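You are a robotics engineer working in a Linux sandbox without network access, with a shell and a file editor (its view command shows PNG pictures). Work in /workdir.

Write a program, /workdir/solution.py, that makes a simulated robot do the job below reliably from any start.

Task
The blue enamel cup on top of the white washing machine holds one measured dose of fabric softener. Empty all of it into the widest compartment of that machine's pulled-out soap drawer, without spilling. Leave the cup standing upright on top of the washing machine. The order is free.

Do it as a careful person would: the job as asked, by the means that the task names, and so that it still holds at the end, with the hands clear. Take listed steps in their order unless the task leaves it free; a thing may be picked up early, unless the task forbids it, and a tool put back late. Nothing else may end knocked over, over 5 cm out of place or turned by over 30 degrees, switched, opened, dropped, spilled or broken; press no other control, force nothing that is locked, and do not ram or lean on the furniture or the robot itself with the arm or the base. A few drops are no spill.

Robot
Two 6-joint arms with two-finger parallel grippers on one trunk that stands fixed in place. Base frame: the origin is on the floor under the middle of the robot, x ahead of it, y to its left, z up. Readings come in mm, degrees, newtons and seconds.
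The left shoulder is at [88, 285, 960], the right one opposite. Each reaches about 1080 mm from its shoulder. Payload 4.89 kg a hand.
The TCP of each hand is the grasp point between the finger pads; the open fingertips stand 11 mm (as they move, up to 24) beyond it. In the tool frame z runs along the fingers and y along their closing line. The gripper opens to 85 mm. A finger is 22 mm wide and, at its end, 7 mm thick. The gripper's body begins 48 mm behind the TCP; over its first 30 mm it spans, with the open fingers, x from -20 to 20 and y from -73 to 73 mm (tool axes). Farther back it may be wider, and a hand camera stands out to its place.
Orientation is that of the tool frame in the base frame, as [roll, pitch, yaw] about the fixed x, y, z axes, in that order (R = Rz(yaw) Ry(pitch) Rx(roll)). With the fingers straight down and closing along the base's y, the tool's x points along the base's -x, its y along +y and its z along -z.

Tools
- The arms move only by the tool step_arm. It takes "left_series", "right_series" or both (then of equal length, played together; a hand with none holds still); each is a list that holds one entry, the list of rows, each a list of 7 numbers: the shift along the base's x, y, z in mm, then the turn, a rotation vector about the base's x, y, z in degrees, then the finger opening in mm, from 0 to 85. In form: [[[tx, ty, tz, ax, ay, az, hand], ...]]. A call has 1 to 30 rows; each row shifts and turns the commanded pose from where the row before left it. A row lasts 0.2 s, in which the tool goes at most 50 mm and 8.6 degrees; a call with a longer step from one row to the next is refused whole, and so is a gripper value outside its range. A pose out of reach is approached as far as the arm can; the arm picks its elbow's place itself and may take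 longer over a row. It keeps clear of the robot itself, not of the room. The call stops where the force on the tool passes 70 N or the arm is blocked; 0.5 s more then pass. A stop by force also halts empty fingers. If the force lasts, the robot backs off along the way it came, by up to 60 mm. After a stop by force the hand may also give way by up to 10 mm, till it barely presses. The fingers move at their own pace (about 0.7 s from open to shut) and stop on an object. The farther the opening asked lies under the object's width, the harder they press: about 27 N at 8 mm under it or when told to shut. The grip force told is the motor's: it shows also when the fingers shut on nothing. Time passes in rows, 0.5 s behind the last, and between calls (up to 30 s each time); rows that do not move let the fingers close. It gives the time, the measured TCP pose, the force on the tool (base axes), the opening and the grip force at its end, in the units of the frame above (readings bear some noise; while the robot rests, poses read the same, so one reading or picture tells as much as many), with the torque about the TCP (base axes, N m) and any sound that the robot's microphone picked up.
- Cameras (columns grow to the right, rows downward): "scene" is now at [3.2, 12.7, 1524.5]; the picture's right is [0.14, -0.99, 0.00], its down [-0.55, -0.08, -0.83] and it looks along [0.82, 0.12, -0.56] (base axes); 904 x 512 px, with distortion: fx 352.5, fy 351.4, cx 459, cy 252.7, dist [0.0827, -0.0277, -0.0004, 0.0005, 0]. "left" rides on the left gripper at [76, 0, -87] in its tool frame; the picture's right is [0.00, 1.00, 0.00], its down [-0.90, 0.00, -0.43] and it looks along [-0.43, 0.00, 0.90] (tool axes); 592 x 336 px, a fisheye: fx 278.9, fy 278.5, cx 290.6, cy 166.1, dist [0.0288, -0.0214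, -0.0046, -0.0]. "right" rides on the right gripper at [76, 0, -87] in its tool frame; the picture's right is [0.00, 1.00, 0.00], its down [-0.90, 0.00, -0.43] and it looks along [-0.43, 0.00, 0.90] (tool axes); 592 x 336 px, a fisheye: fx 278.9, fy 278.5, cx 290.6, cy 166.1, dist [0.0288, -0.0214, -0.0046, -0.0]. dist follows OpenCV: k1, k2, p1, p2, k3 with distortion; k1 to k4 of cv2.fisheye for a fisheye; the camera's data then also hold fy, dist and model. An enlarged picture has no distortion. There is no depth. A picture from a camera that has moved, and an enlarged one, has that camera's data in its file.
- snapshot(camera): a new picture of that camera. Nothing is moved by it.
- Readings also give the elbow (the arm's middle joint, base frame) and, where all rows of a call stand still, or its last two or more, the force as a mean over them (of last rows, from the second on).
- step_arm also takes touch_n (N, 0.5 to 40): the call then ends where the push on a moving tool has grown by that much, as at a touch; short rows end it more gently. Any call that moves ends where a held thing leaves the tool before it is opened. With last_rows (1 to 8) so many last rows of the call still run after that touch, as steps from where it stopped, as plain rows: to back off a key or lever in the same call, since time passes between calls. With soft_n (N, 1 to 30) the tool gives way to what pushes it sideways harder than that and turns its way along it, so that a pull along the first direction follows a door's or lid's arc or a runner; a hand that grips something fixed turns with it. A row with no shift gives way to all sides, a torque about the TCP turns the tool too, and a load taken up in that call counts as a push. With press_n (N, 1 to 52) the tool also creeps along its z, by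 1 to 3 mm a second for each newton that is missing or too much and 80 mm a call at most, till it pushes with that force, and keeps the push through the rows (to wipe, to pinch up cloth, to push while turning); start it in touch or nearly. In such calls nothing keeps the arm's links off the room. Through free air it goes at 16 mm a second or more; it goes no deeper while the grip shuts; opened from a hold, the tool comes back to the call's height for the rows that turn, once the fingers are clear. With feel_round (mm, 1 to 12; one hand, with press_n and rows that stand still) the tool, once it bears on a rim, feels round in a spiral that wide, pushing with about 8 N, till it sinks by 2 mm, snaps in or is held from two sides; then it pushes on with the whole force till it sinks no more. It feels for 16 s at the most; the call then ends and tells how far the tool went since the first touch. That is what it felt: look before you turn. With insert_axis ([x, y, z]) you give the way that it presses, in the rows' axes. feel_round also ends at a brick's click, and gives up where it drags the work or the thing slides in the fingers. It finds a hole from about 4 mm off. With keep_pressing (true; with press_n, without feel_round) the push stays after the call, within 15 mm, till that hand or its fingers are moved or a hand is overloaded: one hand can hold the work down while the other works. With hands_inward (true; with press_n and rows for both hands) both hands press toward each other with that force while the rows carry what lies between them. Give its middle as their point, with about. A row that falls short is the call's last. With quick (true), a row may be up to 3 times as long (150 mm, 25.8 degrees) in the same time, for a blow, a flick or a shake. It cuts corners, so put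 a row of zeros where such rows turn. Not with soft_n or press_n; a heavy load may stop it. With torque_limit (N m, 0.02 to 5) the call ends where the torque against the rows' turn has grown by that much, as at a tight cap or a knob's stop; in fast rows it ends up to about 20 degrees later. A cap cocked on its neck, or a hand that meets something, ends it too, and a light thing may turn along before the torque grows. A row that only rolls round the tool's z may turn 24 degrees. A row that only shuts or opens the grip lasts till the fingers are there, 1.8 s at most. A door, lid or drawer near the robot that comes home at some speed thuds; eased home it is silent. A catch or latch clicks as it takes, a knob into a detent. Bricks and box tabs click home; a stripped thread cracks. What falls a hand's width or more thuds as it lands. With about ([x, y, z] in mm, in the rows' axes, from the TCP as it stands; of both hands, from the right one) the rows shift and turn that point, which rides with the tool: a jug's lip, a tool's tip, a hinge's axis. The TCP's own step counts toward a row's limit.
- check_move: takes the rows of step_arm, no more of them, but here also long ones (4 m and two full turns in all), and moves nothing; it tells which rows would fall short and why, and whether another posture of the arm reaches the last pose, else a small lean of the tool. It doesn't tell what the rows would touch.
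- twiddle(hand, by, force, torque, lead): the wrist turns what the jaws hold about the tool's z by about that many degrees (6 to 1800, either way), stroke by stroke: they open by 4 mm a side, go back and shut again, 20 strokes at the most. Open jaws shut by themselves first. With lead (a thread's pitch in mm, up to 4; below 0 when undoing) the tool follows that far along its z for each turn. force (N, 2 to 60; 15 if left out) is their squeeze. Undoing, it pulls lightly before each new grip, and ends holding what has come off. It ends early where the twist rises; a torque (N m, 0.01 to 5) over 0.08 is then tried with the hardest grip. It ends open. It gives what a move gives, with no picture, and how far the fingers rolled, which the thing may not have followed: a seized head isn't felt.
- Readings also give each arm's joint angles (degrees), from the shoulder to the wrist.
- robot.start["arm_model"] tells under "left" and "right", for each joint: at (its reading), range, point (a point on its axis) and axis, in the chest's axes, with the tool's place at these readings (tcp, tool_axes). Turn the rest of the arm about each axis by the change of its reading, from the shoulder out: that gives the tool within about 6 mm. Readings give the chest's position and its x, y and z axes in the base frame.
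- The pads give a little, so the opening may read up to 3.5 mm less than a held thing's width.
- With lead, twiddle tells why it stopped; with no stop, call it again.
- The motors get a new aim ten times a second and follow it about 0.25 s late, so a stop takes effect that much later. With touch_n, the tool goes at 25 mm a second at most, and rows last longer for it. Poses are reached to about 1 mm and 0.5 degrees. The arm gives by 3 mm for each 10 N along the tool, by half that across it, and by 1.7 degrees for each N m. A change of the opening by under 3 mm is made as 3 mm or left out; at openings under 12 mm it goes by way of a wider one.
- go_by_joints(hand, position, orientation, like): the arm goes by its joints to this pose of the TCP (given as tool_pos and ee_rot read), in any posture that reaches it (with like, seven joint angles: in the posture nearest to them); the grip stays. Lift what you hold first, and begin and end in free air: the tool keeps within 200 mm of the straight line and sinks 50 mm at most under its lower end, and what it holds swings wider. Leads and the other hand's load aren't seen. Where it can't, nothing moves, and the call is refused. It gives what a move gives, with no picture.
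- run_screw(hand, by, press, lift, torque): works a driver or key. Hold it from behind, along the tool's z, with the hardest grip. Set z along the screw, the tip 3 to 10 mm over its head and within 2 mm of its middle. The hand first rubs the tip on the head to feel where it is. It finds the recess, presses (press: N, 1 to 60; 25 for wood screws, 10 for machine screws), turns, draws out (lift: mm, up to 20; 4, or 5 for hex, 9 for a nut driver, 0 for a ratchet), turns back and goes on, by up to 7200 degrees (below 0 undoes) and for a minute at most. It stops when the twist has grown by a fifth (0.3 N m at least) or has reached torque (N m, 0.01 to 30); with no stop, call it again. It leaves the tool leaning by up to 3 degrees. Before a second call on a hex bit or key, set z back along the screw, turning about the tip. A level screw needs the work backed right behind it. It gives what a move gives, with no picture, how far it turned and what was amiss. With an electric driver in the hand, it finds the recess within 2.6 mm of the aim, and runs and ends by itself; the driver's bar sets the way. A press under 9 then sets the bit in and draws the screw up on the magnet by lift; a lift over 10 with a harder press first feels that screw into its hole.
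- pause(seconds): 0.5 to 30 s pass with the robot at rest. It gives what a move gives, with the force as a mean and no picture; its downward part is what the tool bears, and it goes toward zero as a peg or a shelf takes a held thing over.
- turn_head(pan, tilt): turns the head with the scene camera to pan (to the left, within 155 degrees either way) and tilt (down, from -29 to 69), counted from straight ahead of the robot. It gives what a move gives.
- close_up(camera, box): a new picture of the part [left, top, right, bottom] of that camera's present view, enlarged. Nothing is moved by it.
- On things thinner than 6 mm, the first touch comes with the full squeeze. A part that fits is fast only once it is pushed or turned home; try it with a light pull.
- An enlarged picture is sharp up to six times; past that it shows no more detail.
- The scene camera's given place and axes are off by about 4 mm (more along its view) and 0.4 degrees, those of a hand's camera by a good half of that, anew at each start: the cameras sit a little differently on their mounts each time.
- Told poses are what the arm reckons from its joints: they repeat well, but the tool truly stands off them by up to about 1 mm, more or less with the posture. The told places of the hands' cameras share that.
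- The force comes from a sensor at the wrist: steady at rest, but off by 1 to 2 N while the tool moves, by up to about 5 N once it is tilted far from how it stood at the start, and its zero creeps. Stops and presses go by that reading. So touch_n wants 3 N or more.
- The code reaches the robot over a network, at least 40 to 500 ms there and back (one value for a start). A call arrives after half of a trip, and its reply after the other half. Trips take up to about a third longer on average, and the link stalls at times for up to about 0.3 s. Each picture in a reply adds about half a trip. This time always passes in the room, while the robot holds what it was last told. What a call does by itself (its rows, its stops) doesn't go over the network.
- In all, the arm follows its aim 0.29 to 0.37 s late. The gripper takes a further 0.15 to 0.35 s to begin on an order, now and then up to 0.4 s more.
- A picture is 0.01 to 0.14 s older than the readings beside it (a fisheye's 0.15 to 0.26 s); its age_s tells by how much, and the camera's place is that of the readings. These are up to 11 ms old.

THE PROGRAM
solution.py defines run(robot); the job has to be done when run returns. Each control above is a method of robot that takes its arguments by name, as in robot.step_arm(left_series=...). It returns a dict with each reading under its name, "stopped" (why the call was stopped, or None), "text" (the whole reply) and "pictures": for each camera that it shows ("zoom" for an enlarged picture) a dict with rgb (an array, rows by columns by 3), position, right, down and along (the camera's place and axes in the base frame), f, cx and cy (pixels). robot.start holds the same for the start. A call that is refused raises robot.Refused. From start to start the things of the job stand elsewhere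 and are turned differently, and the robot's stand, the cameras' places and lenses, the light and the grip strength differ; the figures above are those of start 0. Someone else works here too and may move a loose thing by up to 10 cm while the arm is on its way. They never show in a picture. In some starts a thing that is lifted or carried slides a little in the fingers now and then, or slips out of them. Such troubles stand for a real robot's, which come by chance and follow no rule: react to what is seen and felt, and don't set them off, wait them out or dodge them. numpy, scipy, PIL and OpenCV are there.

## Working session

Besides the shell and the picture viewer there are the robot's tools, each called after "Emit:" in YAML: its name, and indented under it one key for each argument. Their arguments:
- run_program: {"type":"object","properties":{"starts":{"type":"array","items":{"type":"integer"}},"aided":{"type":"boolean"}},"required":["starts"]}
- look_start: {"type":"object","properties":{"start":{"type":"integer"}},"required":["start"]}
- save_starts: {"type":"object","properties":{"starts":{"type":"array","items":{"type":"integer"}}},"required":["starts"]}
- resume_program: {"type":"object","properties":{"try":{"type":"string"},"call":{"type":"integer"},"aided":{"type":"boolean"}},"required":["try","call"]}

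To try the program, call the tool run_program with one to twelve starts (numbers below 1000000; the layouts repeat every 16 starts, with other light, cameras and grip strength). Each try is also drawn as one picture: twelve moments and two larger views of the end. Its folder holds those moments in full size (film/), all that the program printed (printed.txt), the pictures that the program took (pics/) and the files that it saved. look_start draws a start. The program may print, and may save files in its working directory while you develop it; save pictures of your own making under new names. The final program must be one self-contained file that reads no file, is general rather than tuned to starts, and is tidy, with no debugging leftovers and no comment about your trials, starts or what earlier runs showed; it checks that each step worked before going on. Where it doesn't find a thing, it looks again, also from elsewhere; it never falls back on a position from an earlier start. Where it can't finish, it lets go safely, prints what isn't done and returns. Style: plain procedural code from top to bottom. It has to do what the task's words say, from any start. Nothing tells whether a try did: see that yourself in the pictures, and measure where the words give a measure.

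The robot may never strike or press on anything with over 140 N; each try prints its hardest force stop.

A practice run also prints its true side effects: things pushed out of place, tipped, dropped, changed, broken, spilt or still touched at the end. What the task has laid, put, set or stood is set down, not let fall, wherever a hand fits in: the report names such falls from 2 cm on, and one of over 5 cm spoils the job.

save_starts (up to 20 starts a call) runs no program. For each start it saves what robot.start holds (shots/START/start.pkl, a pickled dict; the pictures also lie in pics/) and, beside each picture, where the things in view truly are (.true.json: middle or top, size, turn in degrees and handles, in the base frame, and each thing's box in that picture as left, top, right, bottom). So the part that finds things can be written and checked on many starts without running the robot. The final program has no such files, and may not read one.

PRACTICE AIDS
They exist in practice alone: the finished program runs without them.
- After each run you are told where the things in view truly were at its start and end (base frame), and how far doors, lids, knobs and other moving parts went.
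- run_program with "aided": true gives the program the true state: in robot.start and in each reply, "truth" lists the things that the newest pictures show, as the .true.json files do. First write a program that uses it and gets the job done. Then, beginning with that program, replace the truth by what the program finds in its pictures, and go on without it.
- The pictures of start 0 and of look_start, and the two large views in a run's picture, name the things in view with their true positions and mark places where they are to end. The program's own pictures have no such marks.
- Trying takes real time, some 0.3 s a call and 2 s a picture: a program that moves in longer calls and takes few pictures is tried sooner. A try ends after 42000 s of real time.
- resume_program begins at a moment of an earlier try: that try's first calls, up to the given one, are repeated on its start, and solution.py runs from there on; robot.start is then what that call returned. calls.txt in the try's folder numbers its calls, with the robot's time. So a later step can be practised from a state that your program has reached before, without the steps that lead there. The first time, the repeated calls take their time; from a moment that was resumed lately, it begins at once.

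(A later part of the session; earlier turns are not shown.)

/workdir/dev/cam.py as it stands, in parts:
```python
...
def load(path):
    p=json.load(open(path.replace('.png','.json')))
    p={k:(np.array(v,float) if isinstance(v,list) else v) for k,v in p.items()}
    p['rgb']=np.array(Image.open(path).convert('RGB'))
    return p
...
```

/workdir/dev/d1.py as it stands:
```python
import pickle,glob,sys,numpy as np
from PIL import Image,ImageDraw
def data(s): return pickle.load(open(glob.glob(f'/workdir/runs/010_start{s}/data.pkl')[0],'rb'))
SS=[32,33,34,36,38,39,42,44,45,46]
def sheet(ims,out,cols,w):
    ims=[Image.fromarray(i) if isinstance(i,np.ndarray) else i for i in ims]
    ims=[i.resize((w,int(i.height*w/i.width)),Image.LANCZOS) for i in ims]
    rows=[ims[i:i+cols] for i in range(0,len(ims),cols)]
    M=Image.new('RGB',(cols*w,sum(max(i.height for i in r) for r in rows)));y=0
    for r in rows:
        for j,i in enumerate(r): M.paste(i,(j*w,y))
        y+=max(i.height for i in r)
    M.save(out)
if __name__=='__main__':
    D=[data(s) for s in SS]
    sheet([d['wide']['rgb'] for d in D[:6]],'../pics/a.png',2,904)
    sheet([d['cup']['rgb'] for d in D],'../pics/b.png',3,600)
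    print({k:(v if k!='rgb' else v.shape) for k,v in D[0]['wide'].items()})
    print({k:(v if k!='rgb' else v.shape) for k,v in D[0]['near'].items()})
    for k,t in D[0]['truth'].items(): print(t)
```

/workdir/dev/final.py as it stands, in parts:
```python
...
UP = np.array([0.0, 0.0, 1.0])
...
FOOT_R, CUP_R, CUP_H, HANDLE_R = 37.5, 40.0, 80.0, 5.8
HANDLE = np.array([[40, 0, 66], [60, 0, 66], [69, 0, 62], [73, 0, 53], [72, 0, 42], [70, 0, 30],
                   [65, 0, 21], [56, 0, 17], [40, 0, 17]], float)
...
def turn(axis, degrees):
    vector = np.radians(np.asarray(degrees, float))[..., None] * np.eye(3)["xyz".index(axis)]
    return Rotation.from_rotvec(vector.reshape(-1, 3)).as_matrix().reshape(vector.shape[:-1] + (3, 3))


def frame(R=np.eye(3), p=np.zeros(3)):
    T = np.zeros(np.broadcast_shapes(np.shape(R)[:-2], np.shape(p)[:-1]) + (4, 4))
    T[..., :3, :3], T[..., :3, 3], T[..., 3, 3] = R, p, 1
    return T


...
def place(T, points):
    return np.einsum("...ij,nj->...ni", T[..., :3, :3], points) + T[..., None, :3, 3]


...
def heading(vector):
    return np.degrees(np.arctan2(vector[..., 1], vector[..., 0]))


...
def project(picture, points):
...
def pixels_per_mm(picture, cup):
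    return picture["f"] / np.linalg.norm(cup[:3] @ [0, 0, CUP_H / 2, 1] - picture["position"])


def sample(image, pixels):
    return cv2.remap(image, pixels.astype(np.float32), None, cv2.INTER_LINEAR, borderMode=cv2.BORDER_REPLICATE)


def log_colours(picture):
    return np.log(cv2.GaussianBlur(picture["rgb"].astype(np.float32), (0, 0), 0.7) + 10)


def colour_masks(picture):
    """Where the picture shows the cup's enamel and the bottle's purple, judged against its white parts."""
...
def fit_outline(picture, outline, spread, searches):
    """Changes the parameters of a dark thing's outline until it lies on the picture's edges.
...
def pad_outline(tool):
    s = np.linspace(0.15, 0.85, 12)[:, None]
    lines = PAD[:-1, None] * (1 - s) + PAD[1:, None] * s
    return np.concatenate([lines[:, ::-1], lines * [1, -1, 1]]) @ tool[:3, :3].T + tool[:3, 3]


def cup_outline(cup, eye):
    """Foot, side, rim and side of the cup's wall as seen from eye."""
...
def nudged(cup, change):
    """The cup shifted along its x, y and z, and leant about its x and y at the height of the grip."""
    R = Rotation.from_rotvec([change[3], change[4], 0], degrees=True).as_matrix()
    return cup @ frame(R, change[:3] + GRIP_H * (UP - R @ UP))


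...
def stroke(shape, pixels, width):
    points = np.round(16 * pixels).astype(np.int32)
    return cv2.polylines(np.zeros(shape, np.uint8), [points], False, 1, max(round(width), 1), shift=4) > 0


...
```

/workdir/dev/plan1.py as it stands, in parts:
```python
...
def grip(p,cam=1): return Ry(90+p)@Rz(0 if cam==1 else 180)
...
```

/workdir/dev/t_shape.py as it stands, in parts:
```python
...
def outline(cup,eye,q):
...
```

View /workdir/pics/m.png

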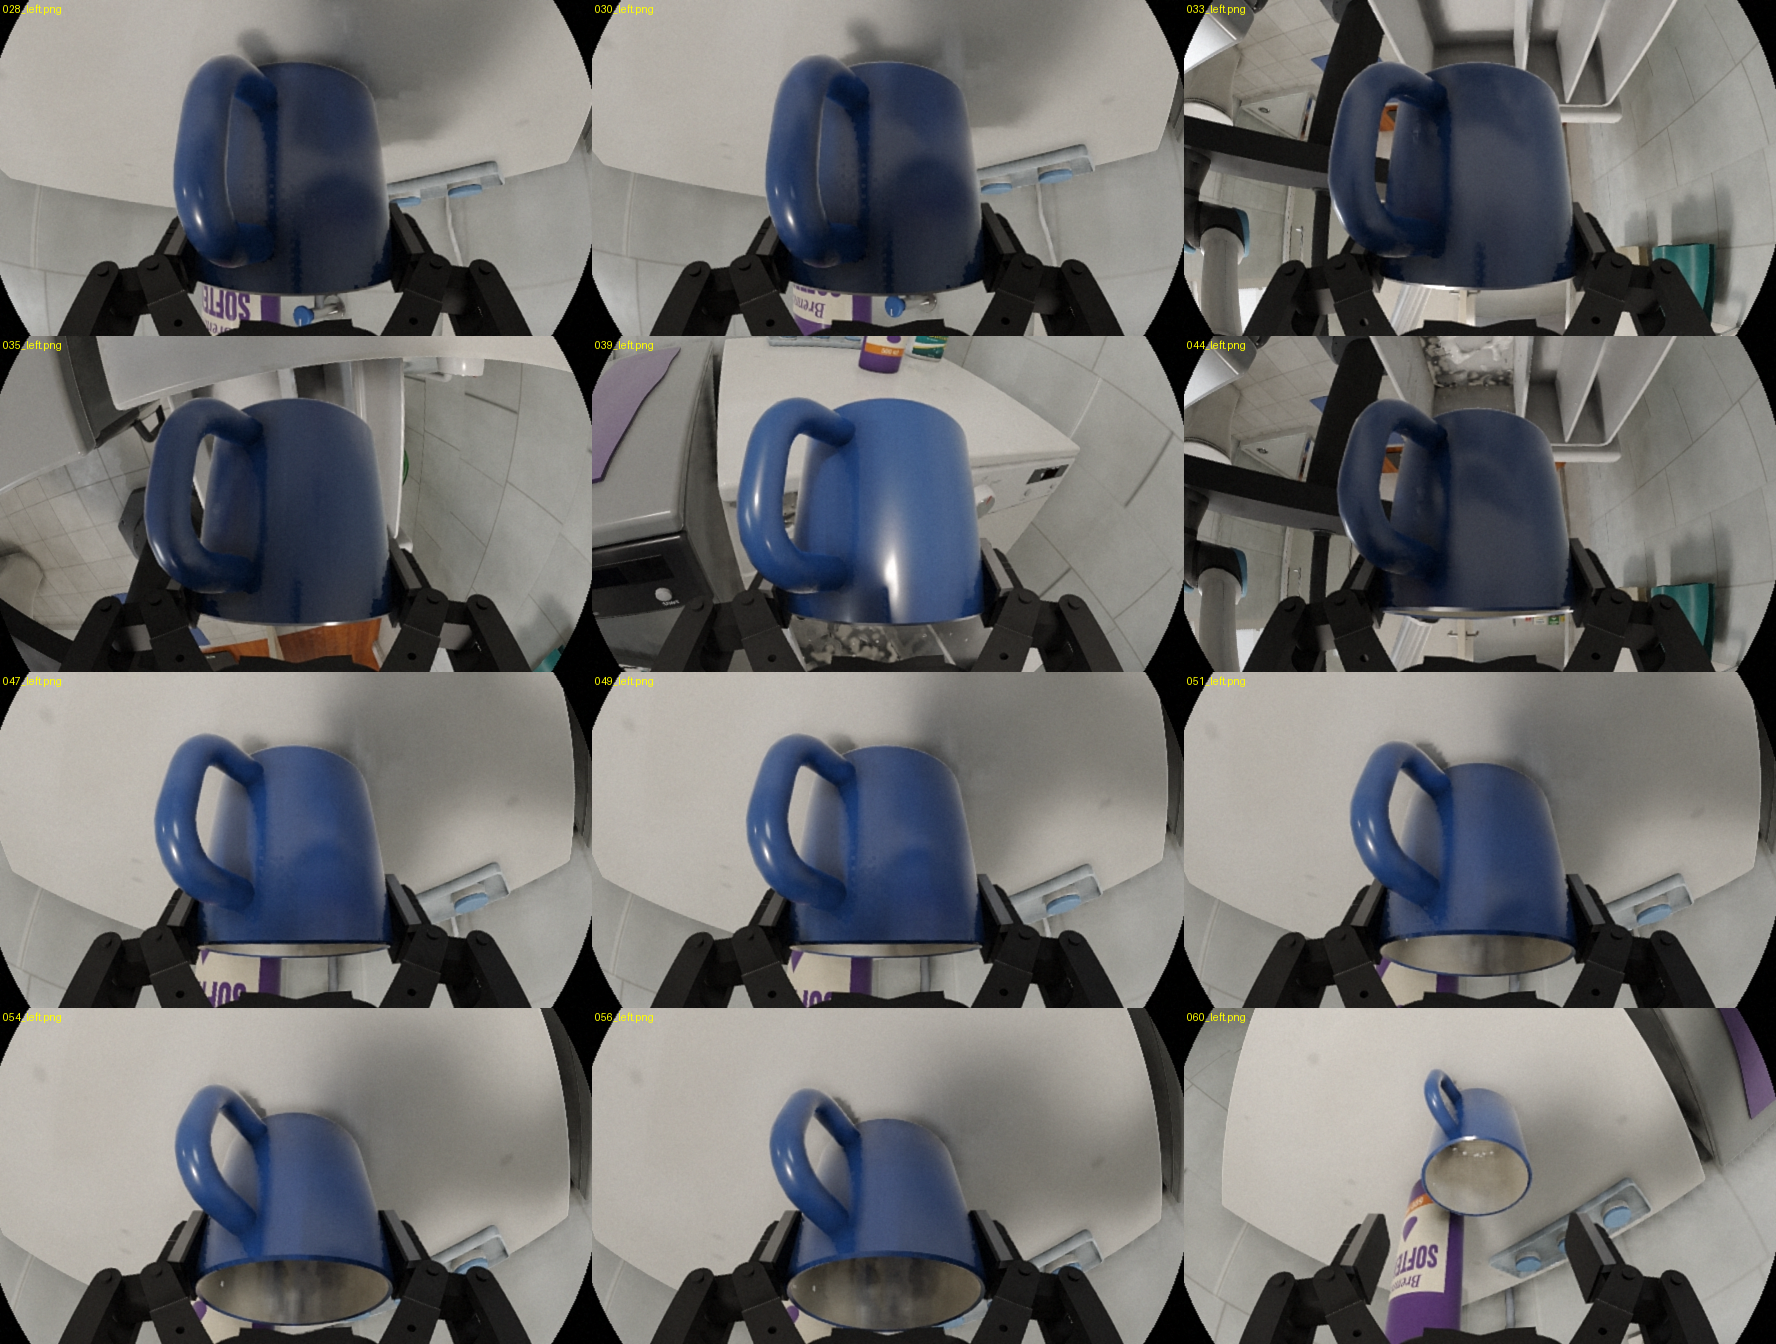

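```bash
cd /workdir/dev; cat cam.py | head -30; cat ../runs/014_start65/pics/047_left.json; cat > hv.py <<'E'
import glob,json,re,sys
from final import *
from PIL import Image,ImageDraw
from d1 import sheet
def pic(f):
    j=json.load(open(f[:-4]+'.json'));p={k:(np.array(v) if isinstance(v,list) else v) for k,v in j.items()}
    p['rgb']=np.array(Image.open(f).convert('RGB'));return p
def campose(p): return frame(np.stack([p['right'],p['down'],p['along']],1),p['position'])
E
python - <<'E'
from hv import *
p=pic('../runs/014_start65/pics/047_left.png');print(p.keys())
E
cat ../runs/014_start65/calls.txt | tr '\n' ';'
```

```text
import numpy as np, cv2, json
from PIL import Image
def load(path):
    p=json.load(open(path.replace('.png','.json')))
    p={k:(np.array(v,float) if isinstance(v,list) else v) for k,v in p.items()}
    p['rgb']=np.array(Image.open(path).convert('RGB'))
    return p
def project(p,X):
    X=np.asarray(X,float); d=X-p['position']
    x,y,z=d@p['right'],d@p['down'],d@p['along']
    m=p.get('model')
    if m=='fisheye':
        r=np.hypot(x,y)+1e-9; t=np.arctan2(r,z); k=p['dist']
        td=t*(1+k[0]*t**2+k[1]*t**4+k[2]*t**6+k[3]*t**8); a,b=x/r*td,y/r*td
    else:
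        a,b=x/z,y/z
        if m=='radial':
            k=p['dist']; r2=a*a+b*b; g=1+k[0]*r2+k[1]*r2**2+k[4]*r2**3
            a,b=a*g+2*k[2]*a*b+k[3]*(r2+2*a*a), b*g+k[2]*(r2+2*b*b)+2*k[3]*a*b
    return np.stack([p['cx']+p['f']*a,p['cy']+p.get('fy',p['f'])*b],-1)
def rays(p,uv):
    uv=np.asarray(uv,float).reshape(-1,2)
    K=np.array([[p['f'],0,p['cx']],[0,p.get('fy',p['f']),p['cy']],[0,0,1]])
    m=p.get('model')
    if m=='fisheye': n=cv2.fisheye.undistortPoints(uv[:,None],K,np.array(p['dist']))[:,0]
    elif m=='radial': n=cv2.undistortPoints(uv[:,None],K,np.array(p['dist']))[:,0]
    else: n=(uv-[p['cx'],p['cy']])/p['f']
    d=n[:,:1]*p['right']+n[:,1:]*p['down']+p['along']
    return d/np.linalg.norm(d,axis=1)[:,None]
def onplane(p,uv,z):
{"position": [887.8, 224.6, 963.1], "right": [0.0511, 0.9982, -0.0321], "down": [0.5891, -0.0042, 0.808], "along": [0.8065, -0.0603, -0.5883], "f": 278.9, "cx": 290.6, "cy": 166.1, "fy": 278.5, "dist": [0.0288, -0.0214, -0.0046, -0.0], "model": "fisheye", "age_s": 0.207}dict_keys(['position', 'right', 'down', 'along', 'f', 'cx', 'cy', 'fy', 'dist', 'model', 'age_s', 'rgb'])
1 2.1 s step_arm;2 4.5 s step_arm;3 6.1 s turn_head;4 6.4 s snapshot;5 6.9 s close_up;6 13.6 s step_arm;7 13.9 s snapshot;8 14.4 s close_up;9 20.7 s step_arm;10 22.1 s turn_head;11 22.4 s snapshot;12 22.9 s close_up;13 23.6 s close_up;14 30.0 s check_move;15 34.6 s step_arm;16 35.0 s snapshot;17 37.1 s step_arm;18 37.5 s snapshot;19 40.9 s step_arm;20 41.2 s snapshot;21 43.2 s step_arm;22 43.5 s snapshot;23 45.6 s step_arm;24 45.9 s snapshot;25 52.0 s step_arm;26 52.3 s snapshot;27 56.0 s step_arm;28 56.3 s snapshot;29 63.8 s step_arm;30 65.4 s step_arm;31 65.8 s snapshot;32 73.0 s pause;33 79.1 s step_arm;34 79.4 s snapshot;35 85.5 s step_arm;36 85.8 s snapshot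;37 87.7 s step_arm;38 88.0 s snapshot;39 89.9 s step_arm;40 90.2 s snapshot;41 92.4 s step_arm;42 92.7 s snapshot;43 94.6 s step_arm;44 94.9 s snapshot;45 97.1 s step_arm;46 100.2 s step_arm;47 100.5 s snapshot;48 104.0 s step_arm;49 104.3 s snapshot;50 104.8 s close_up;51 108.2 s step_arm;52 108.6 s snapshot;53 109.0 s close_up;54 114.1 s step_arm;
```

```bash
cd /workdir/dev; cat >> hv.py <<'E'
_T0=frame(Rotation.from_euler('xyz',[-180,0,-180],degrees=True).as_matrix(),[430.3,359.4,1167.2])
MOUNT=np.linalg.inv(_T0)@campose(pic('/workdir/start0/pics/000_left.png'))
def series_of(d):
    """held pictures of a run, in the tool frame, with logged grips"""
    log=open(d+'/log.txt').read()
    out=[]
    hand=re.findall(r'choose_plan (\w+) appr (-?\d+)',log)
    fs=sorted(glob.glob(f'{d}/pics/*_{hand[0][0]}.png'))
    ps=[pic(f) for f in fs]
    # calibrate by the open pads
    offs=[]
    for p in ps:
        T=campose(p)@np.linalg.inv(MOUNT)
        o,sh=fit_outline(p,lambda c:pad_outline(T@frame(p=c)),[5,5,5],[24,16,10,6,4,2.5])
        offs.append((o,sh))
    times=[float(l.split()[1]) for l in open(d+'/calls.txt') if 'snapshot' in l]
    allp=[f for f in sorted(glob.glob(d+'/pics/*.png')) if 'zoom' not in f and '/000_' not in f]
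    off=np.zeros(3);appr=None
    ev=[(float(l.split()[0]),l) for l in log.split('\n') if re.match(r'\s*\d+\.\d ',l)]
    for f,p,(o,sh) in zip(fs,ps,offs):
        if f not in allp: continue
        t=times[allp.index(f)]
        if sh>0.8: off=o
        T=campose(p)@np.linalg.inv(MOUNT)
        L=[l for tt,l in ev if 'check_hold' in l and -0.05<=t-tt<0.75]
        if not L: continue
        appr=[float(re.search(r'appr (-?\d+)',l).group(1)) for tt,l in ev if 'choose_plan' in l and tt<t][-1]
        g=np.array(re.search(r'grip \[(.*?)\]',L[0]).group(1).split(),float)
        out.append(dict(name=d.split('start')[1]+'/'+f.split('/')[-1][:3],pic=dict(p,position=p['position']-T[:3,:3]@off),tool=T,appr=appr,logged=g,t=t))
    return out
def mkgrip(appr,g): return frame(turn('z',appr))@frame(turn('y',90+g[3]),g[:3])
def gpar(g): 
    F=turn('z',heading(g[:3,1])-90);z=F.T@g[:3,2]
    return np.r_[F.T@g[:3,3],np.degrees(np.arctan2(-z[2],z[0]))]
def overlay(e,cup,text=''):
    p=e['pic'];k=2;im=Image.fromarray(p['rgb']).resize((592*k,336*k),Image.BICUBIC);dr=ImageDraw.Draw(im)
    ring=turn('z',np.arange(0,360,6))[:,:,0]
    for P,c in ((cup_outline(cup,p['position']).reshape(-1,3),'red'),(place(cup,CUP_R*ring+CUP_H*UP),'yellow'),(place(cup,HANDLE),'lime')):
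        for x,y in (project(p,P)+0.5)*k: dr.ellipse((x-1.5,y-1.5,x+1.5,y+1.5),fill=c)
    im=im.crop((260,60,900,672));ImageDraw.Draw(im).text((3,3),e['name']+' '+text,fill='red');return im
if __name__=='__main__':
    import pickle
    D={d.split('start')[1]:series_of(d) for r in sys.argv[1:] for d in sorted(glob.glob(f'/workdir/runs/{r}_start*'))}
    pickle.dump(D,open('/tmp/held.pkl','wb'));print({k:len(v) for k,v in D.items()})
    E=D['65'];sheet([overlay(e,e['tool']@np.linalg.inv(mkgrip(e['appr'],e['logged'])),str(e['logged'])) for e in [E[i] for i in (0,4,6,7,8,10)]],'../pics/m.png',3,600)
E
python hv.py 012 014
```

```text
{'58': 9, '72': 9, '59': 9, '60': 18, '61': 9, '62': 9, '64': 9, '65': 11, '69': 9, '70': 9}
```

View /workdir/pics/m.png

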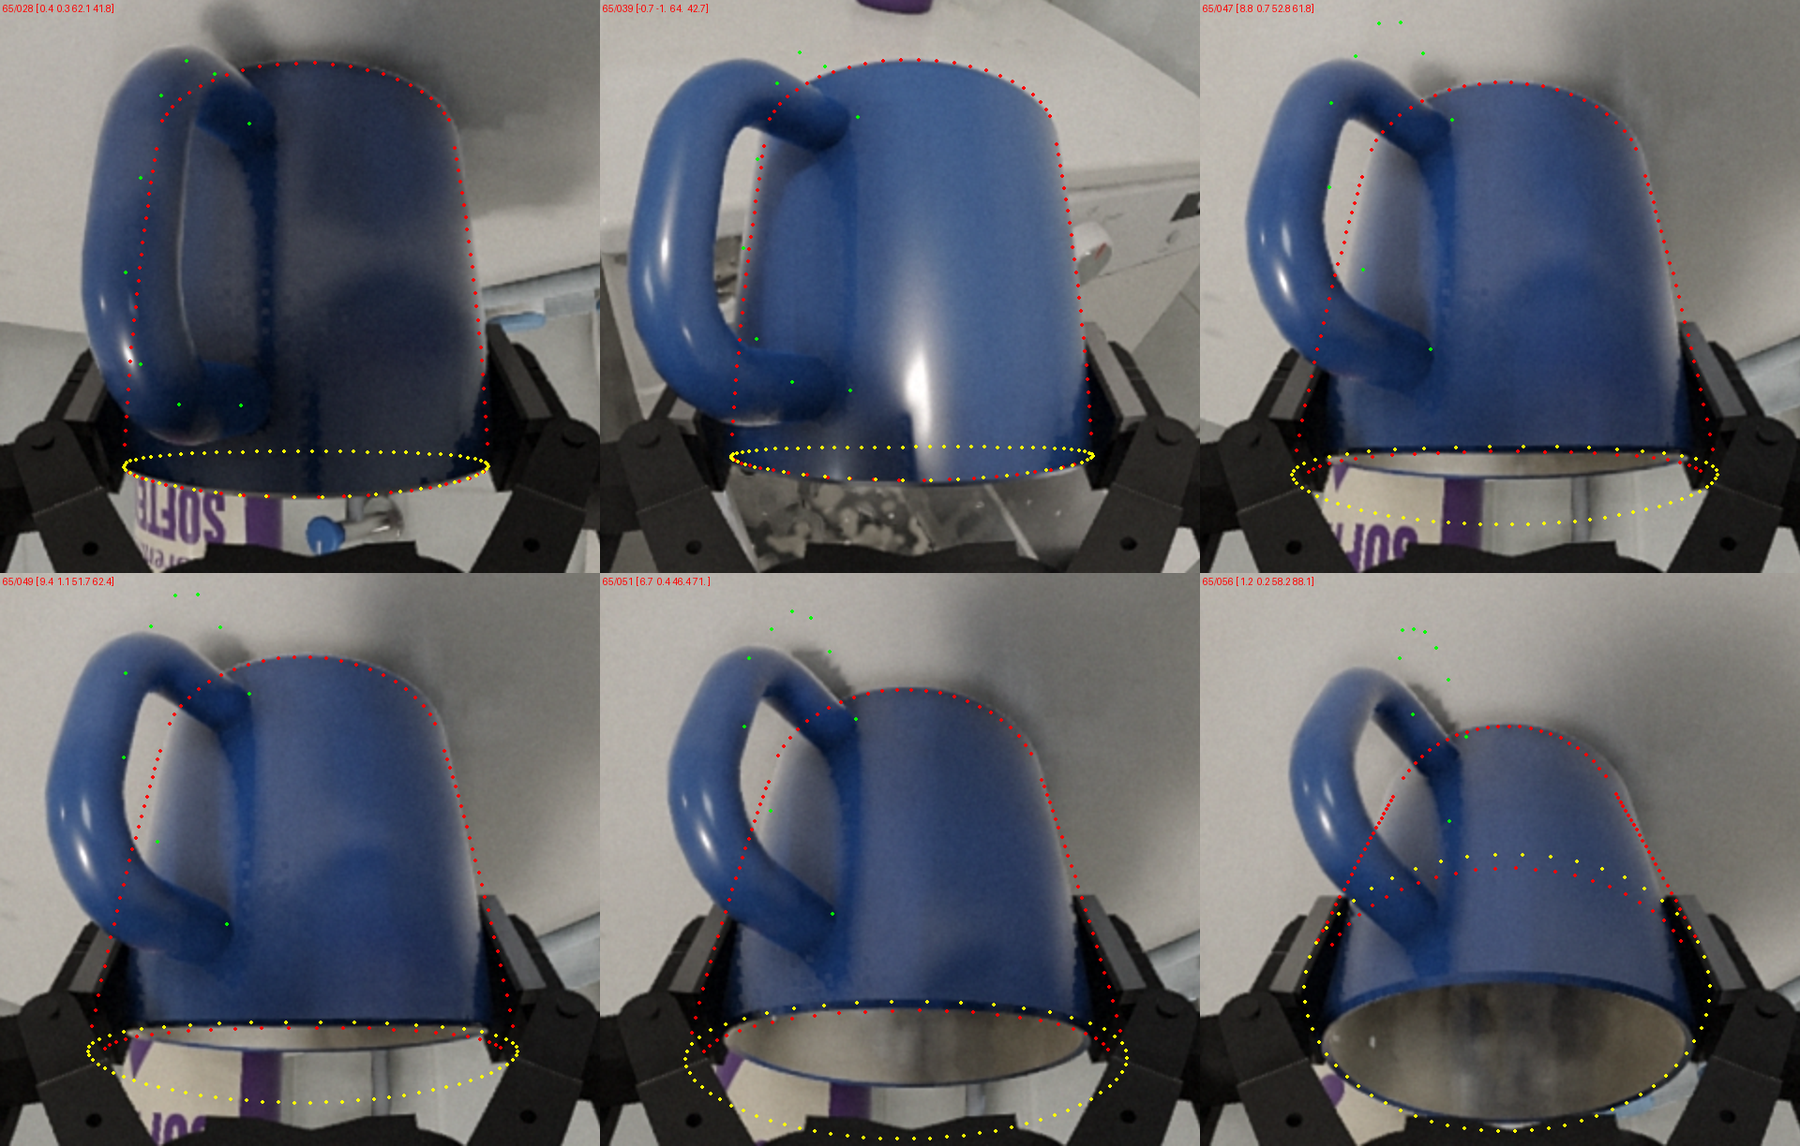

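```bash
cd /workdir/dev; cat > hv2.py <<'E'
from hv import *
import pickle
D=pickle.load(open('/tmp/held.pkl','rb'))
sel=[D['65'][0],D['65'][5],D['65'][6],D['65'][10],D['60'][2],D['60'][12],D['69'][4],D['69'][6],D['70'][7],D['59'][4],D['64'][4],D['58'][4]]
ims=[]
for e in sel:
    p=e['pic'];c=log_colours(p);few=c[::4,::4].reshape(-1,3);white=np.median(few[few.sum(1)>=np.percentile(few.sum(1),65)],0)
    r,g,b=np.moveaxis(c-white,-1,0)
    m=colour_masks(p)[0]
    blue=np.clip((b-r)/0.5,0,1)
    ims+=[np.concatenate([p['rgb'][:,130:450],np.repeat((255*m[:,130:450,None]).astype(np.uint8),3,2),np.repeat((255*blue[:,130:450,None]).astype(np.uint8),3,2)],1)]
sheet(ims,'../pics/m.png',2,900)
E
python hv2.py
```

```text
(no output)
```

View /workdir/pics/m.png

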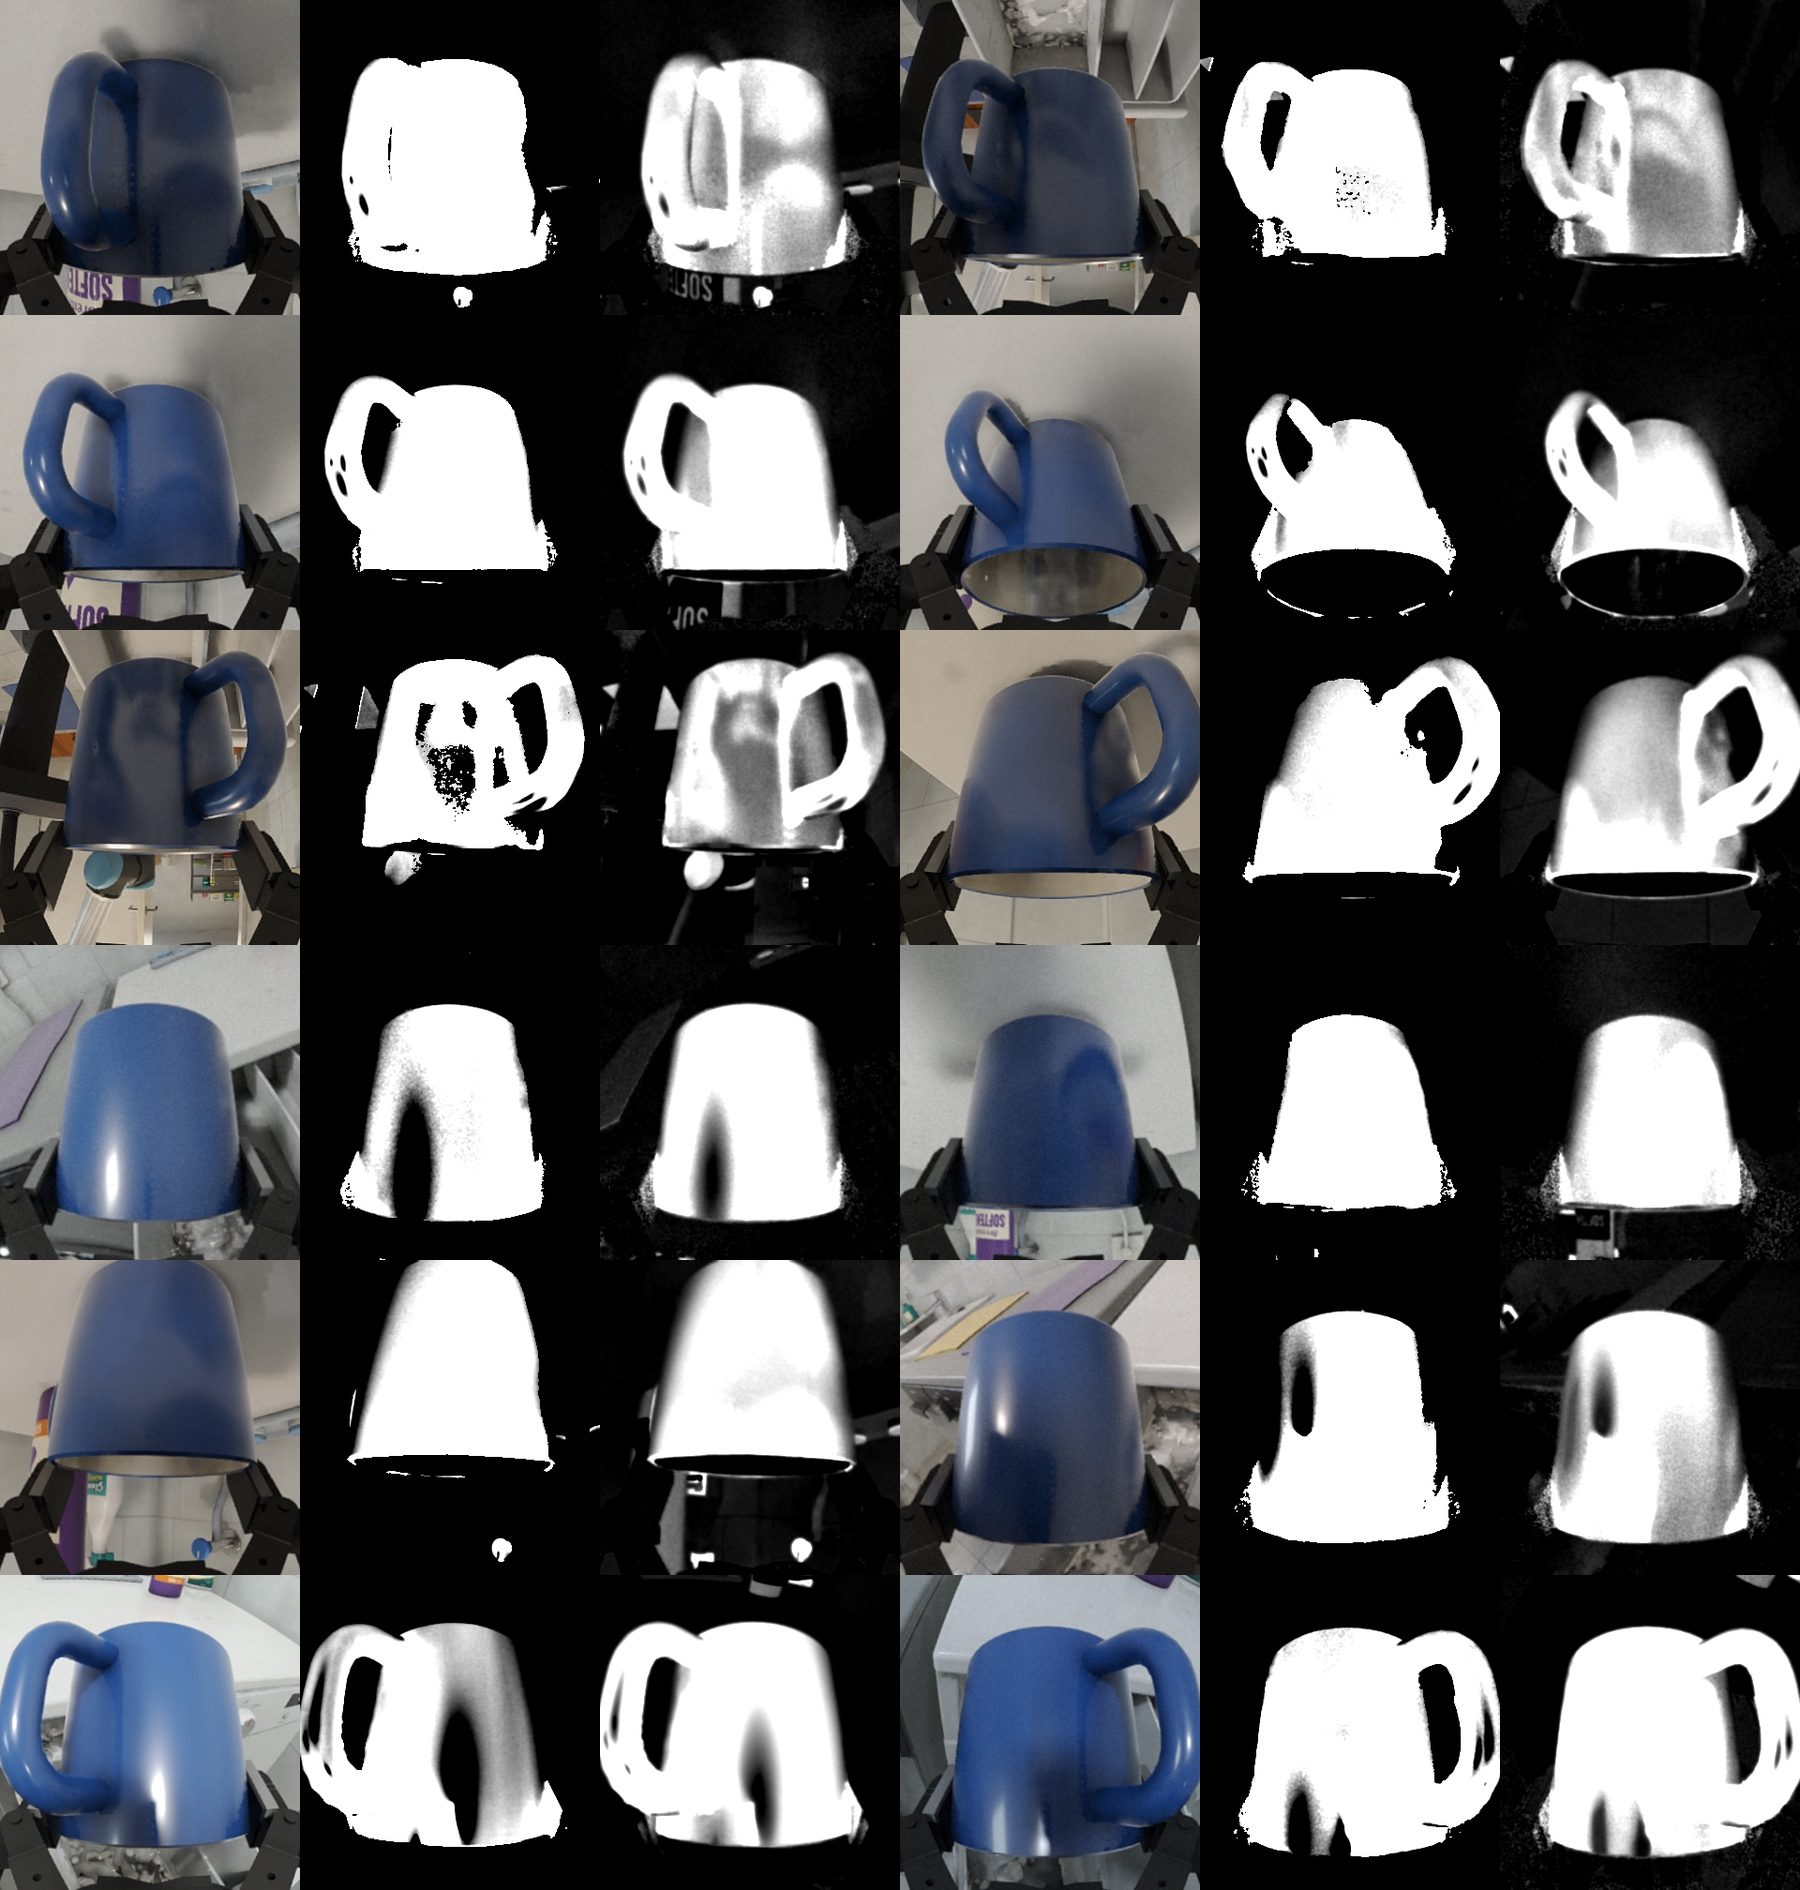

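```bash
cd /workdir/dev; cat > hv3.py <<'E'
from hv import *
import pickle,time
D=pickle.load(open('/tmp/held.pkl','rb'))
def fit_outline(picture, outline, spread, searches):
    red = picture["red"]
    spread = np.array(spread, float)
    change = 0 * spread
    def misses(parameters):
        return ((project(picture, outline(parameters)).reshape(-1, 2) - edges) * normals).sum(1)
    for search in searches:
        pixels = project(picture, outline(change))
        tangents = np.gradient(pixels, axis=1).reshape(-1, 2)
        normals = tangents[:, ::-1] * [1, -1] / (np.linalg.norm(tangents, axis=1, keepdims=True) + 1e-9)
        pixels, offsets = pixels.reshape(-1, 2), np.arange(-search - 1, search + 1.1, 0.25)
        profiles = sample(red, pixels[:, None] + offsets[:, None] * normals[:, None])
        rises = np.nan_to_num(profiles[:, 8:] - profiles[:, :-8]) * np.exp(-0.5 * (offsets[4:-4] / search) ** 2)
        edges = pixels + offsets[4:-4][rises.argmax(1), None] * normals
        weights = np.clip(rises.max(1) - 0.3, 0, 1)
        slopes = np.stack([misses(change + 0.01 * e) - misses(change) for e in np.eye(len(change))], 1) / 0.01
        for _ in range(3):
            miss = misses(change)
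            trust = weights / (4 + (8 * miss / search) ** 2)
            change = change - np.linalg.solve(slopes.T @ (trust[:, None] * slopes) + np.diag(spread ** -2),
                                              slopes.T @ (trust * miss) + change / spread ** 2)
    return change, np.mean((abs(misses(change)) < 0.5 * searches[-1]) & (weights > 0.1))
def fit_cup(picture, cup, spread, search):
    searches = np.maximum(pixels_per_mm(picture, cup) * search * np.array([1, 0.6, 0.3, 0.15, 0]), 2.5)
    change, share = fit_outline(picture, lambda c: cup_outline(nudged(cup, c), picture["position"]), spread, searches)
    return nudged(cup, change), share
def fit_held(picture, tool, grip, all=False):
    red=np.exp(log_colours(picture)[..., 0] / 2)
    for side in (-1,1):
        red[stroke(red.shape,project(picture,place(tool,np.array([[0,46*side,2],[0,50*side,-40.]]))),0.22*picture["f"])]=np.nan
    picture=dict(picture,red=red)
    to_fingers = frame(turn("z", heading(grip[:3, 1]) - 90))
    cup = tool @ np.linalg.inv(grip) @ to_fingers
    guesses=[nudged(cup, np.array([ahead, 0, up, 0, lean])) for ahead,up,lean in itertools.product((0,-8,8),(0,-9,-18,9),(0,-12,12,-24))]
    fits = [fit_cup(picture, guess, [8, 2, 8, 3, 8], 6) for guess in guesses]
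    fits.sort(key=lambda f:-f[1])
    if all: return [(gpar(to_fingers @ np.linalg.inv(c) @ tool).round(1),round(s,2)) for c,s in fits],red
    cup,share=fits[0]
    return to_fingers @ np.linalg.inv(cup) @ tool, share
np.set_printoptions(precision=1,suppress=True,linewidth=200)
if __name__=='__main__':
    for k in ('65','60','69','70'):
        for e in D[k]:
            F,red=fit_held(e['pic'],e['tool'],mkgrip(e['appr'],[0,0,63,42]),True)
            U=[]
            for g,s in F:
                if all(np.abs(g-u).max()>3 for u,_ in U): U.append((g,s))
            print(e['name'],e['logged'],'|',*U[:3])
    Image.fromarray(np.nan_to_num(red*15,nan=255).astype(np.uint8)).save('../pics/m.png')
E
python hv3.py
```

```text
65/028 [ 0.4  0.3 62.1 41.8] | (array([-0.4,  0.2, 62.9, 40.6]), np.float64(0.55)) (array([ 2.1,  0.2, 61.5, 44. ]), np.float64(0.5)) (array([-3.2, -1.2, 67.1, 46.9]), np.float64(0.43))
65/030 [-0.4  0.3 62.4 41.4] | (array([-0.5,  0.2, 62.8, 41. ]), np.float64(0.58)) (array([-5.5, -1.7, 70.5, 49.2]), np.float64(0.42)) (array([ 0.2, -0.4, 65. , 49.3]), np.float64(0.41))
65/033 [-0.4 -0.2 63.3 43.4] | (array([ 0.1,  0.5, 63. , 44.3]), np.float64(0.66)) (array([ 3.2,  0.5, 61.1, 47.5]), np.float64(0.6)) (array([-4.4,  0.3, 65. , 38. ]), np.float64(0.52))
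65/035 [-0.1 -0.9 63.4 42.8] | (array([-2.4,  0. , 64.2, 40.6]), np.float64(0.69)) (array([ 1.5,  0.2, 62.3, 45.2]), np.float64(0.62)) (array([ 4.6,  0.1, 60.2, 48.4]), np.float64(0.54))
65/039 [-0.7 -1.  64.  42.7] | (array([-2.4, -0. , 64.3, 40. ]), np.float64(0.65)) (array([ 0.3, -0.3, 63.2, 43.8]), np.float64(0.64)) (array([ 3.4, -0.4, 61.3, 47.3]), np.float64(0.56))
65/044 [ 9.1 -0.6 52.3 61.6] | (array([-2.3,  0.3, 61.9, 51. ]), np.float64(0.58)) (array([-6.7, -0.4, 63.4, 44.8]), np.float64(0.57)) (array([ 1.5,  0.3, 59.6, 54.8]), np.float64(0.5))
65/047 [ 8.8  0.7 52.8 61.8] | (array([-3. ,  0.1, 62.4, 51.9]), np.float64(0.71)) (array([-4.2,  0.2, 61.3, 47. ]), np.float64(0.62)) (array([ 2.4,  0.7, 63.1, 62.4]), np.float64(0.52))
65/049 [ 9.4  1.1 51.7 62.4] | (array([-2.7,  0. , 62.1, 52.2]), np.float64(0.7)) (array([-5.2, -0.2, 61.5, 46.4]), np.float64(0.56)) (array([-0.7,  0.3, 62.9, 57. ]), np.float64(0.51))
65/051 [ 6.7  0.4 46.4 71. ] | (array([-6.4, -0.3, 60.2, 60.9]), np.float64(0.68)) (array([-3.2,  0. , 57.6, 63.5]), np.float64(0.66)) (array([-1.4,  0.3, 60.2, 69.1]), np.float64(0.47))
65/054 [ 3.   0.5 54.5 83.6] | (array([-6.5, -0. , 57.1, 70.6]), np.float64(0.54)) (array([-14.4,  -0. ,  52.7,  39. ]), np.float64(0.33)) (array([-4.4, -0. , 57.4, 35.6]), np.float64(0.31))
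65/056 [ 1.2  0.2 58.2 88.1] | (array([-7.8, -0. , 56.9, 73.9]), np.float64(0.48)) (array([-10.3,   0.3,  62.7,  66.8]), np.float64(0.32)) (array([-4.9, -0.1, 55.6, 34.9]), np.float64(0.27))
60/029 [-1.3  1.  62.8 41.9] | (array([-1. ,  0.8, 62.6, 42.3]), np.float64(0.72)) (array([-5. ,  0.7, 61.3, 43.4]), np.float64(0.58)) (array([ 3.6, -0.6, 64.4, 52.2]), np.float64(0.52))
60/031 [-0.4  0.9 63.1 42.8] | (array([ 0. ,  0.7, 62.7, 43.5]), np.float64(0.74)) (array([-2.2,  0.4, 63.6, 40.2]), np.float64(0.72)) (array([ 3.7, -0.8, 61.6, 50.1]), np.float64(0.52))
60/034 [-4.1  1.  81.3 44.7] | (array([-4.9, -0. , 81.5, 44.6]), np.float64(0.73)) (array([-1. , -1.4, 83. , 50.1]), np.float64(0.55)) (array([ 0.6, -1.4, 84.8, 53.2]), np.float64(0.54))
60/036 [-5.7  0.5 82.2 46.9] | (array([-5.2, -0. , 82. , 47.2]), np.float64(0.76)) (array([-1.7, -1.1, 79.8, 49.3]), np.float64(0.64)) (array([-2.1, -0.9, 87.2, 54.9]), np.float64(0.54))
60/039 [-5.3  0.3 81.6 47.3] | (array([-5.5,  0. , 82.1, 47.1]), np.float64(0.76)) (array([-0. , -1.5, 80.3, 51.9]), np.float64(0.55)) (array([-4.2,  0. , 86.2, 49.1]), np.float64(0.54))
60/041 [-5.2  0.2 81.8 46.7] | (array([-4.8, -0. , 81.8, 47.5]), np.float64(0.73)) (array([-7. ,  0.2, 78.7, 42. ]), np.float64(0.54)) (array([ 0.8, -1.8, 86. , 54.9]), np.float64(0.49))
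60/061 [-1.8  0.9 63.4 42. ] | (array([ 0.1,  0. , 63.7, 41.6]), np.float64(0.67)) (array([-3.9,  0.7, 62.1, 43. ]), np.float64(0.57)) (array([ 1.5,  0.2, 67. , 50.2]), np.float64(0.47))
60/063 [-1.7  0.2 63.4 41.8] | (array([-1.4,  0.8, 63. , 42.2]), np.float64(0.74)) (array([ 2.3, -0.1, 61.1, 46.2]), np.float64(0.61)) (array([-0.5,  0.3, 66.1, 50.8]), np.float64(0.51))
60/066 [ 7.3  1.3 64.8 52.4] | (array([ 7.4,  0.5, 64.6, 52.6]), np.float64(0.6)) (array([ 3.9,  1.7, 65.2, 47.1]), np.float64(0.5)) (array([ 8.4,  0.5, 73. , 62.3]), np.float64(0.48))
60/068 [10.   0.6 63.7 54.7] | (array([ 8.5,  0.2, 63.8, 53.6]), np.float64(0.57)) (array([ 5.3,  0.7, 66.1, 50.9]), np.float64(0.5)) (array([ 0.2,  1.3, 67.6, 43.6]), np.float64(0.46))
60/072 [ 9.3  0.8 64.3 54. ] | (array([ 7.9, -0.1, 64.5, 52.6]), np.float64(0.64)) (array([ 3.8,  0.3, 65.8, 46.6]), np.float64(0.62)) (array([ 4.8,  0.3, 66.7, 50.6]), np.float64(0.55))
60/076 [11.2 -0.2 61.5 58.3] | (array([ 4.6,  0.3, 65.7, 54.3]), np.float64(0.65)) (array([ 8. ,  0. , 62.9, 56.9]), np.float64(0.55)) (array([ 9.2, -0.8, 67.5, 62.9]), np.float64(0.51))
60/078 [ 6.9  0.5 64.4 56.2] | (array([ 2.3,  1.1, 66.9, 53. ]), np.float64(0.64)) (array([-3.4,  1.5, 66.8, 42.2]), np.float64(0.49)) (array([ 5. ,  0.9, 68. , 58.2]), np.float64(0.48))
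60/081 [ 6.1  0.8 65.1 55.6] | (array([ 5.3,  0.7, 64.7, 55.4]), np.float64(0.59)) (array([ 1.9,  1. , 67.2, 52.7]), np.float64(0.55)) (array([ 7.5, -0. , 73.6, 65.2]), np.float64(0.49))
60/083 [ 4.7  1.  65.5 54.9] | (array([ 5.3,  0.6, 64.7, 55.3]), np.float64(0.61)) (array([-3. ,  1.2, 66.7, 42.5]), np.float64(0.49)) (array([ 7.2,  0. , 69.3, 62.7]), np.float64(0.47))
60/085 [ 5.4  0.4 65.  55.2] | (array([ 6.1,  0.4, 64.2, 55.8]), np.float64(0.62)) (array([ 3. ,  0.7, 66.5, 53.5]), np.float64(0.55)) (array([-3.2,  0.7, 66.7, 42.3]), np.float64(0.49))
60/087 [ 5.4  0.1 65.5 55.4] | (array([ 6.3,  0.2, 64. , 56. ]), np.float64(0.66)) (array([-3.3,  1.3, 66.7, 42.2]), np.float64(0.51)) (array([ 4.5,  1. , 68.5, 57.7]), np.float64(0.47))
60/090 [ 4.8  0.3 67.2 52.8] | (array([ 6.7,  0. , 63.6, 56.2]), np.float64(0.65)) (array([ 4.3,  0.3, 67.2, 52.2]), np.float64(0.51)) (array([-3.6,  0.4, 66.9, 42. ]), np.float64(0.49))
69/031 [-0.8  0.5 63.  41.7] | (array([-4.2,  0.3, 66.7, 42.7]), np.float64(0.73)) (array([-4. ,  0.2, 68.4, 39.4]), np.float64(0.53)) (array([ 0.7,  0.2, 63.9, 46.5]), np.float64(0.48))
69/033 [-1.   0.4 63.3 41.6] | (array([-4.7,  0.4, 66.8, 42. ]), np.float64(0.73)) (array([-1.2, -0.2, 65.5, 46.2]), np.float64(0.61)) (array([ 1.9, -0.9, 64.7, 51.2]), np.float64(0.53))
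69/036 [-1.3  0.1 63.9 40.9] | (array([-6.4, -0.2, 68. , 39.5]), np.float64(0.65)) (array([ 1.3, -0.5, 65.3, 48.9]), np.float64(0.49)) (array([ 4.6, -1.1, 63.5, 52.5]), np.float64(0.45))
69/038 [-2.6  0.1 64.3 41.1] | (array([-6.7,  0.1, 68.4, 40.5]), np.float64(0.72)) (array([-2. , -0.3, 66.7, 46.2]), np.float64(0.6)) (array([ 2.8,  0.1, 64.1, 50.3]), np.float64(0.46))
69/042 [-3.7 -0.2 64.6 41.7] | (array([-8.9,  0. , 68.6, 40.3]), np.float64(0.75)) (array([-6.3,  0.2, 68.1, 43.4]), np.float64(0.69)) (array([ 0.4, -0.2, 64.8, 49.6]), np.float64(0.48))
69/046 [-5.8 -1.6 64.  50.6] | (array([-5.1, -1.4, 66.1, 54.1]), np.float64(0.59)) (array([-2.9, -0.7, 64.4, 58. ]), np.float64(0.5)) (array([ 1.6,  0.7, 61.2, 58.9]), np.float64(0.43))
69/049 [-4.1 -0.5 62.3 51.6] | (array([-7.9, -0.3, 67.1, 51.4]), np.float64(0.75)) (array([-6. , -0.8, 67.7, 55. ]), np.float64(0.62)) (array([-5.5, -1. , 70.2, 58.3]), np.float64(0.54))
69/051 [-4.2 -0.1 62.3 51.5] | (array([-7. , -0.5, 66.5, 52.1]), np.float64(0.71)) (array([-10.2,  -0.1,  68. ,  49.6]), np.float64(0.69)) (array([-0.9,  0. , 80.1, 66.4]), np.float64(0.51))
69/053 [-5.4 -0.1 63.1 50.6] | (array([-9.8, -0.3, 67.3, 48.8]), np.float64(0.74)) (array([-7.1, -0.6, 66.5, 51.9]), np.float64(0.71)) (array([-5.6, -0.6, 78.9, 59.6]), np.float64(0.52))
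70/027 [-0.4 -0.2 64.6 40.6] | (array([-4.9,  0. , 69. , 41.4]), np.float64(0.8)) (array([-1.8, -0.1, 67.5, 44.2]), np.float64(0.65)) (array([ 1.2,  0.8, 66.2, 47.3]), np.float64(0.57))
70/029 [-0.5 -0.1 64.6 40.4] | (array([-5.8,  0.1, 69.2, 40.6]), np.float64(0.8)) (array([-2.4,  0.2, 66.9, 42.1]), np.float64(0.56)) (array([-4.3,  0.3, 77.5, 43.4]), np.float64(0.47))
70/032 [ 1.2 -0.7 63.9 42. ] | (array([-6. ,  0.2, 69.4, 40.4]), np.float64(0.71)) (array([-2.5,  0.6, 68.1, 44. ]), np.float64(0.7)) (array([ 4.1,  3.2, 73.6, 37.8]), np.float64(0.43))
70/034 [ 0.5 -0.7 64.8 42. ] | (array([-5.3,  0.1, 69.4, 42. ]), np.float64(0.69)) (array([-1.1, -0.1, 67.8, 46.3]), np.float64(0.5)) (array([ 8.4,  0.2, 61.1, 54.2]), np.float64(0.46))
70/038 [ 0.6 -0.9 64.7 41.9] | (array([-5.5,  0.1, 69.5, 41.2]), np.float64(0.72)) (array([-1.9,  0.2, 68. , 44.6]), np.float64(0.71)) (array([ 2.2, -0.5, 65.8, 48.2]), np.float64(0.53))
70/042 [ 0.7 -0.4 64.7 43. ] | (array([-3.3,  0.8, 68.6, 44.5]), np.float64(0.7)) (array([ 6.2,  3.9, 71.4, 42.2]), np.float64(0.44)) (array([-3. ,  1.2, 75.5, 33.7]), np.float64(0.44))
70/045 [14.1 -0.4 83.8 43.2] | (array([ 9.6, -0.2, 88.5, 43.5]), np.float64(0.75)) (array([14.8,  0.5, 82.7, 49.3]), np.float64(0.53)) (array([ 2.3,  0.7, 89.7, 43.9]), np.float64(0.51))
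70/047 [14.8 -0.4 83.1 43.7] | (array([ 9.9, -0. , 88.3, 43.8]), np.float64(0.79)) (array([13. ,  0.4, 86. , 46. ]), np.float64(0.68)) (array([10.3, -0. , 84.5, 41.5]), np.float64(0.52))
70/049 [14.2 -0.2 83.8 43.4] | (array([ 9.5, -0.1, 88.7, 43.6]), np.float64(0.79)) (array([12.9,  0.4, 86.3, 45.7]), np.float64(0.59)) (array([10.1,  0. , 84. , 49.5]), np.float64(0.5))
```

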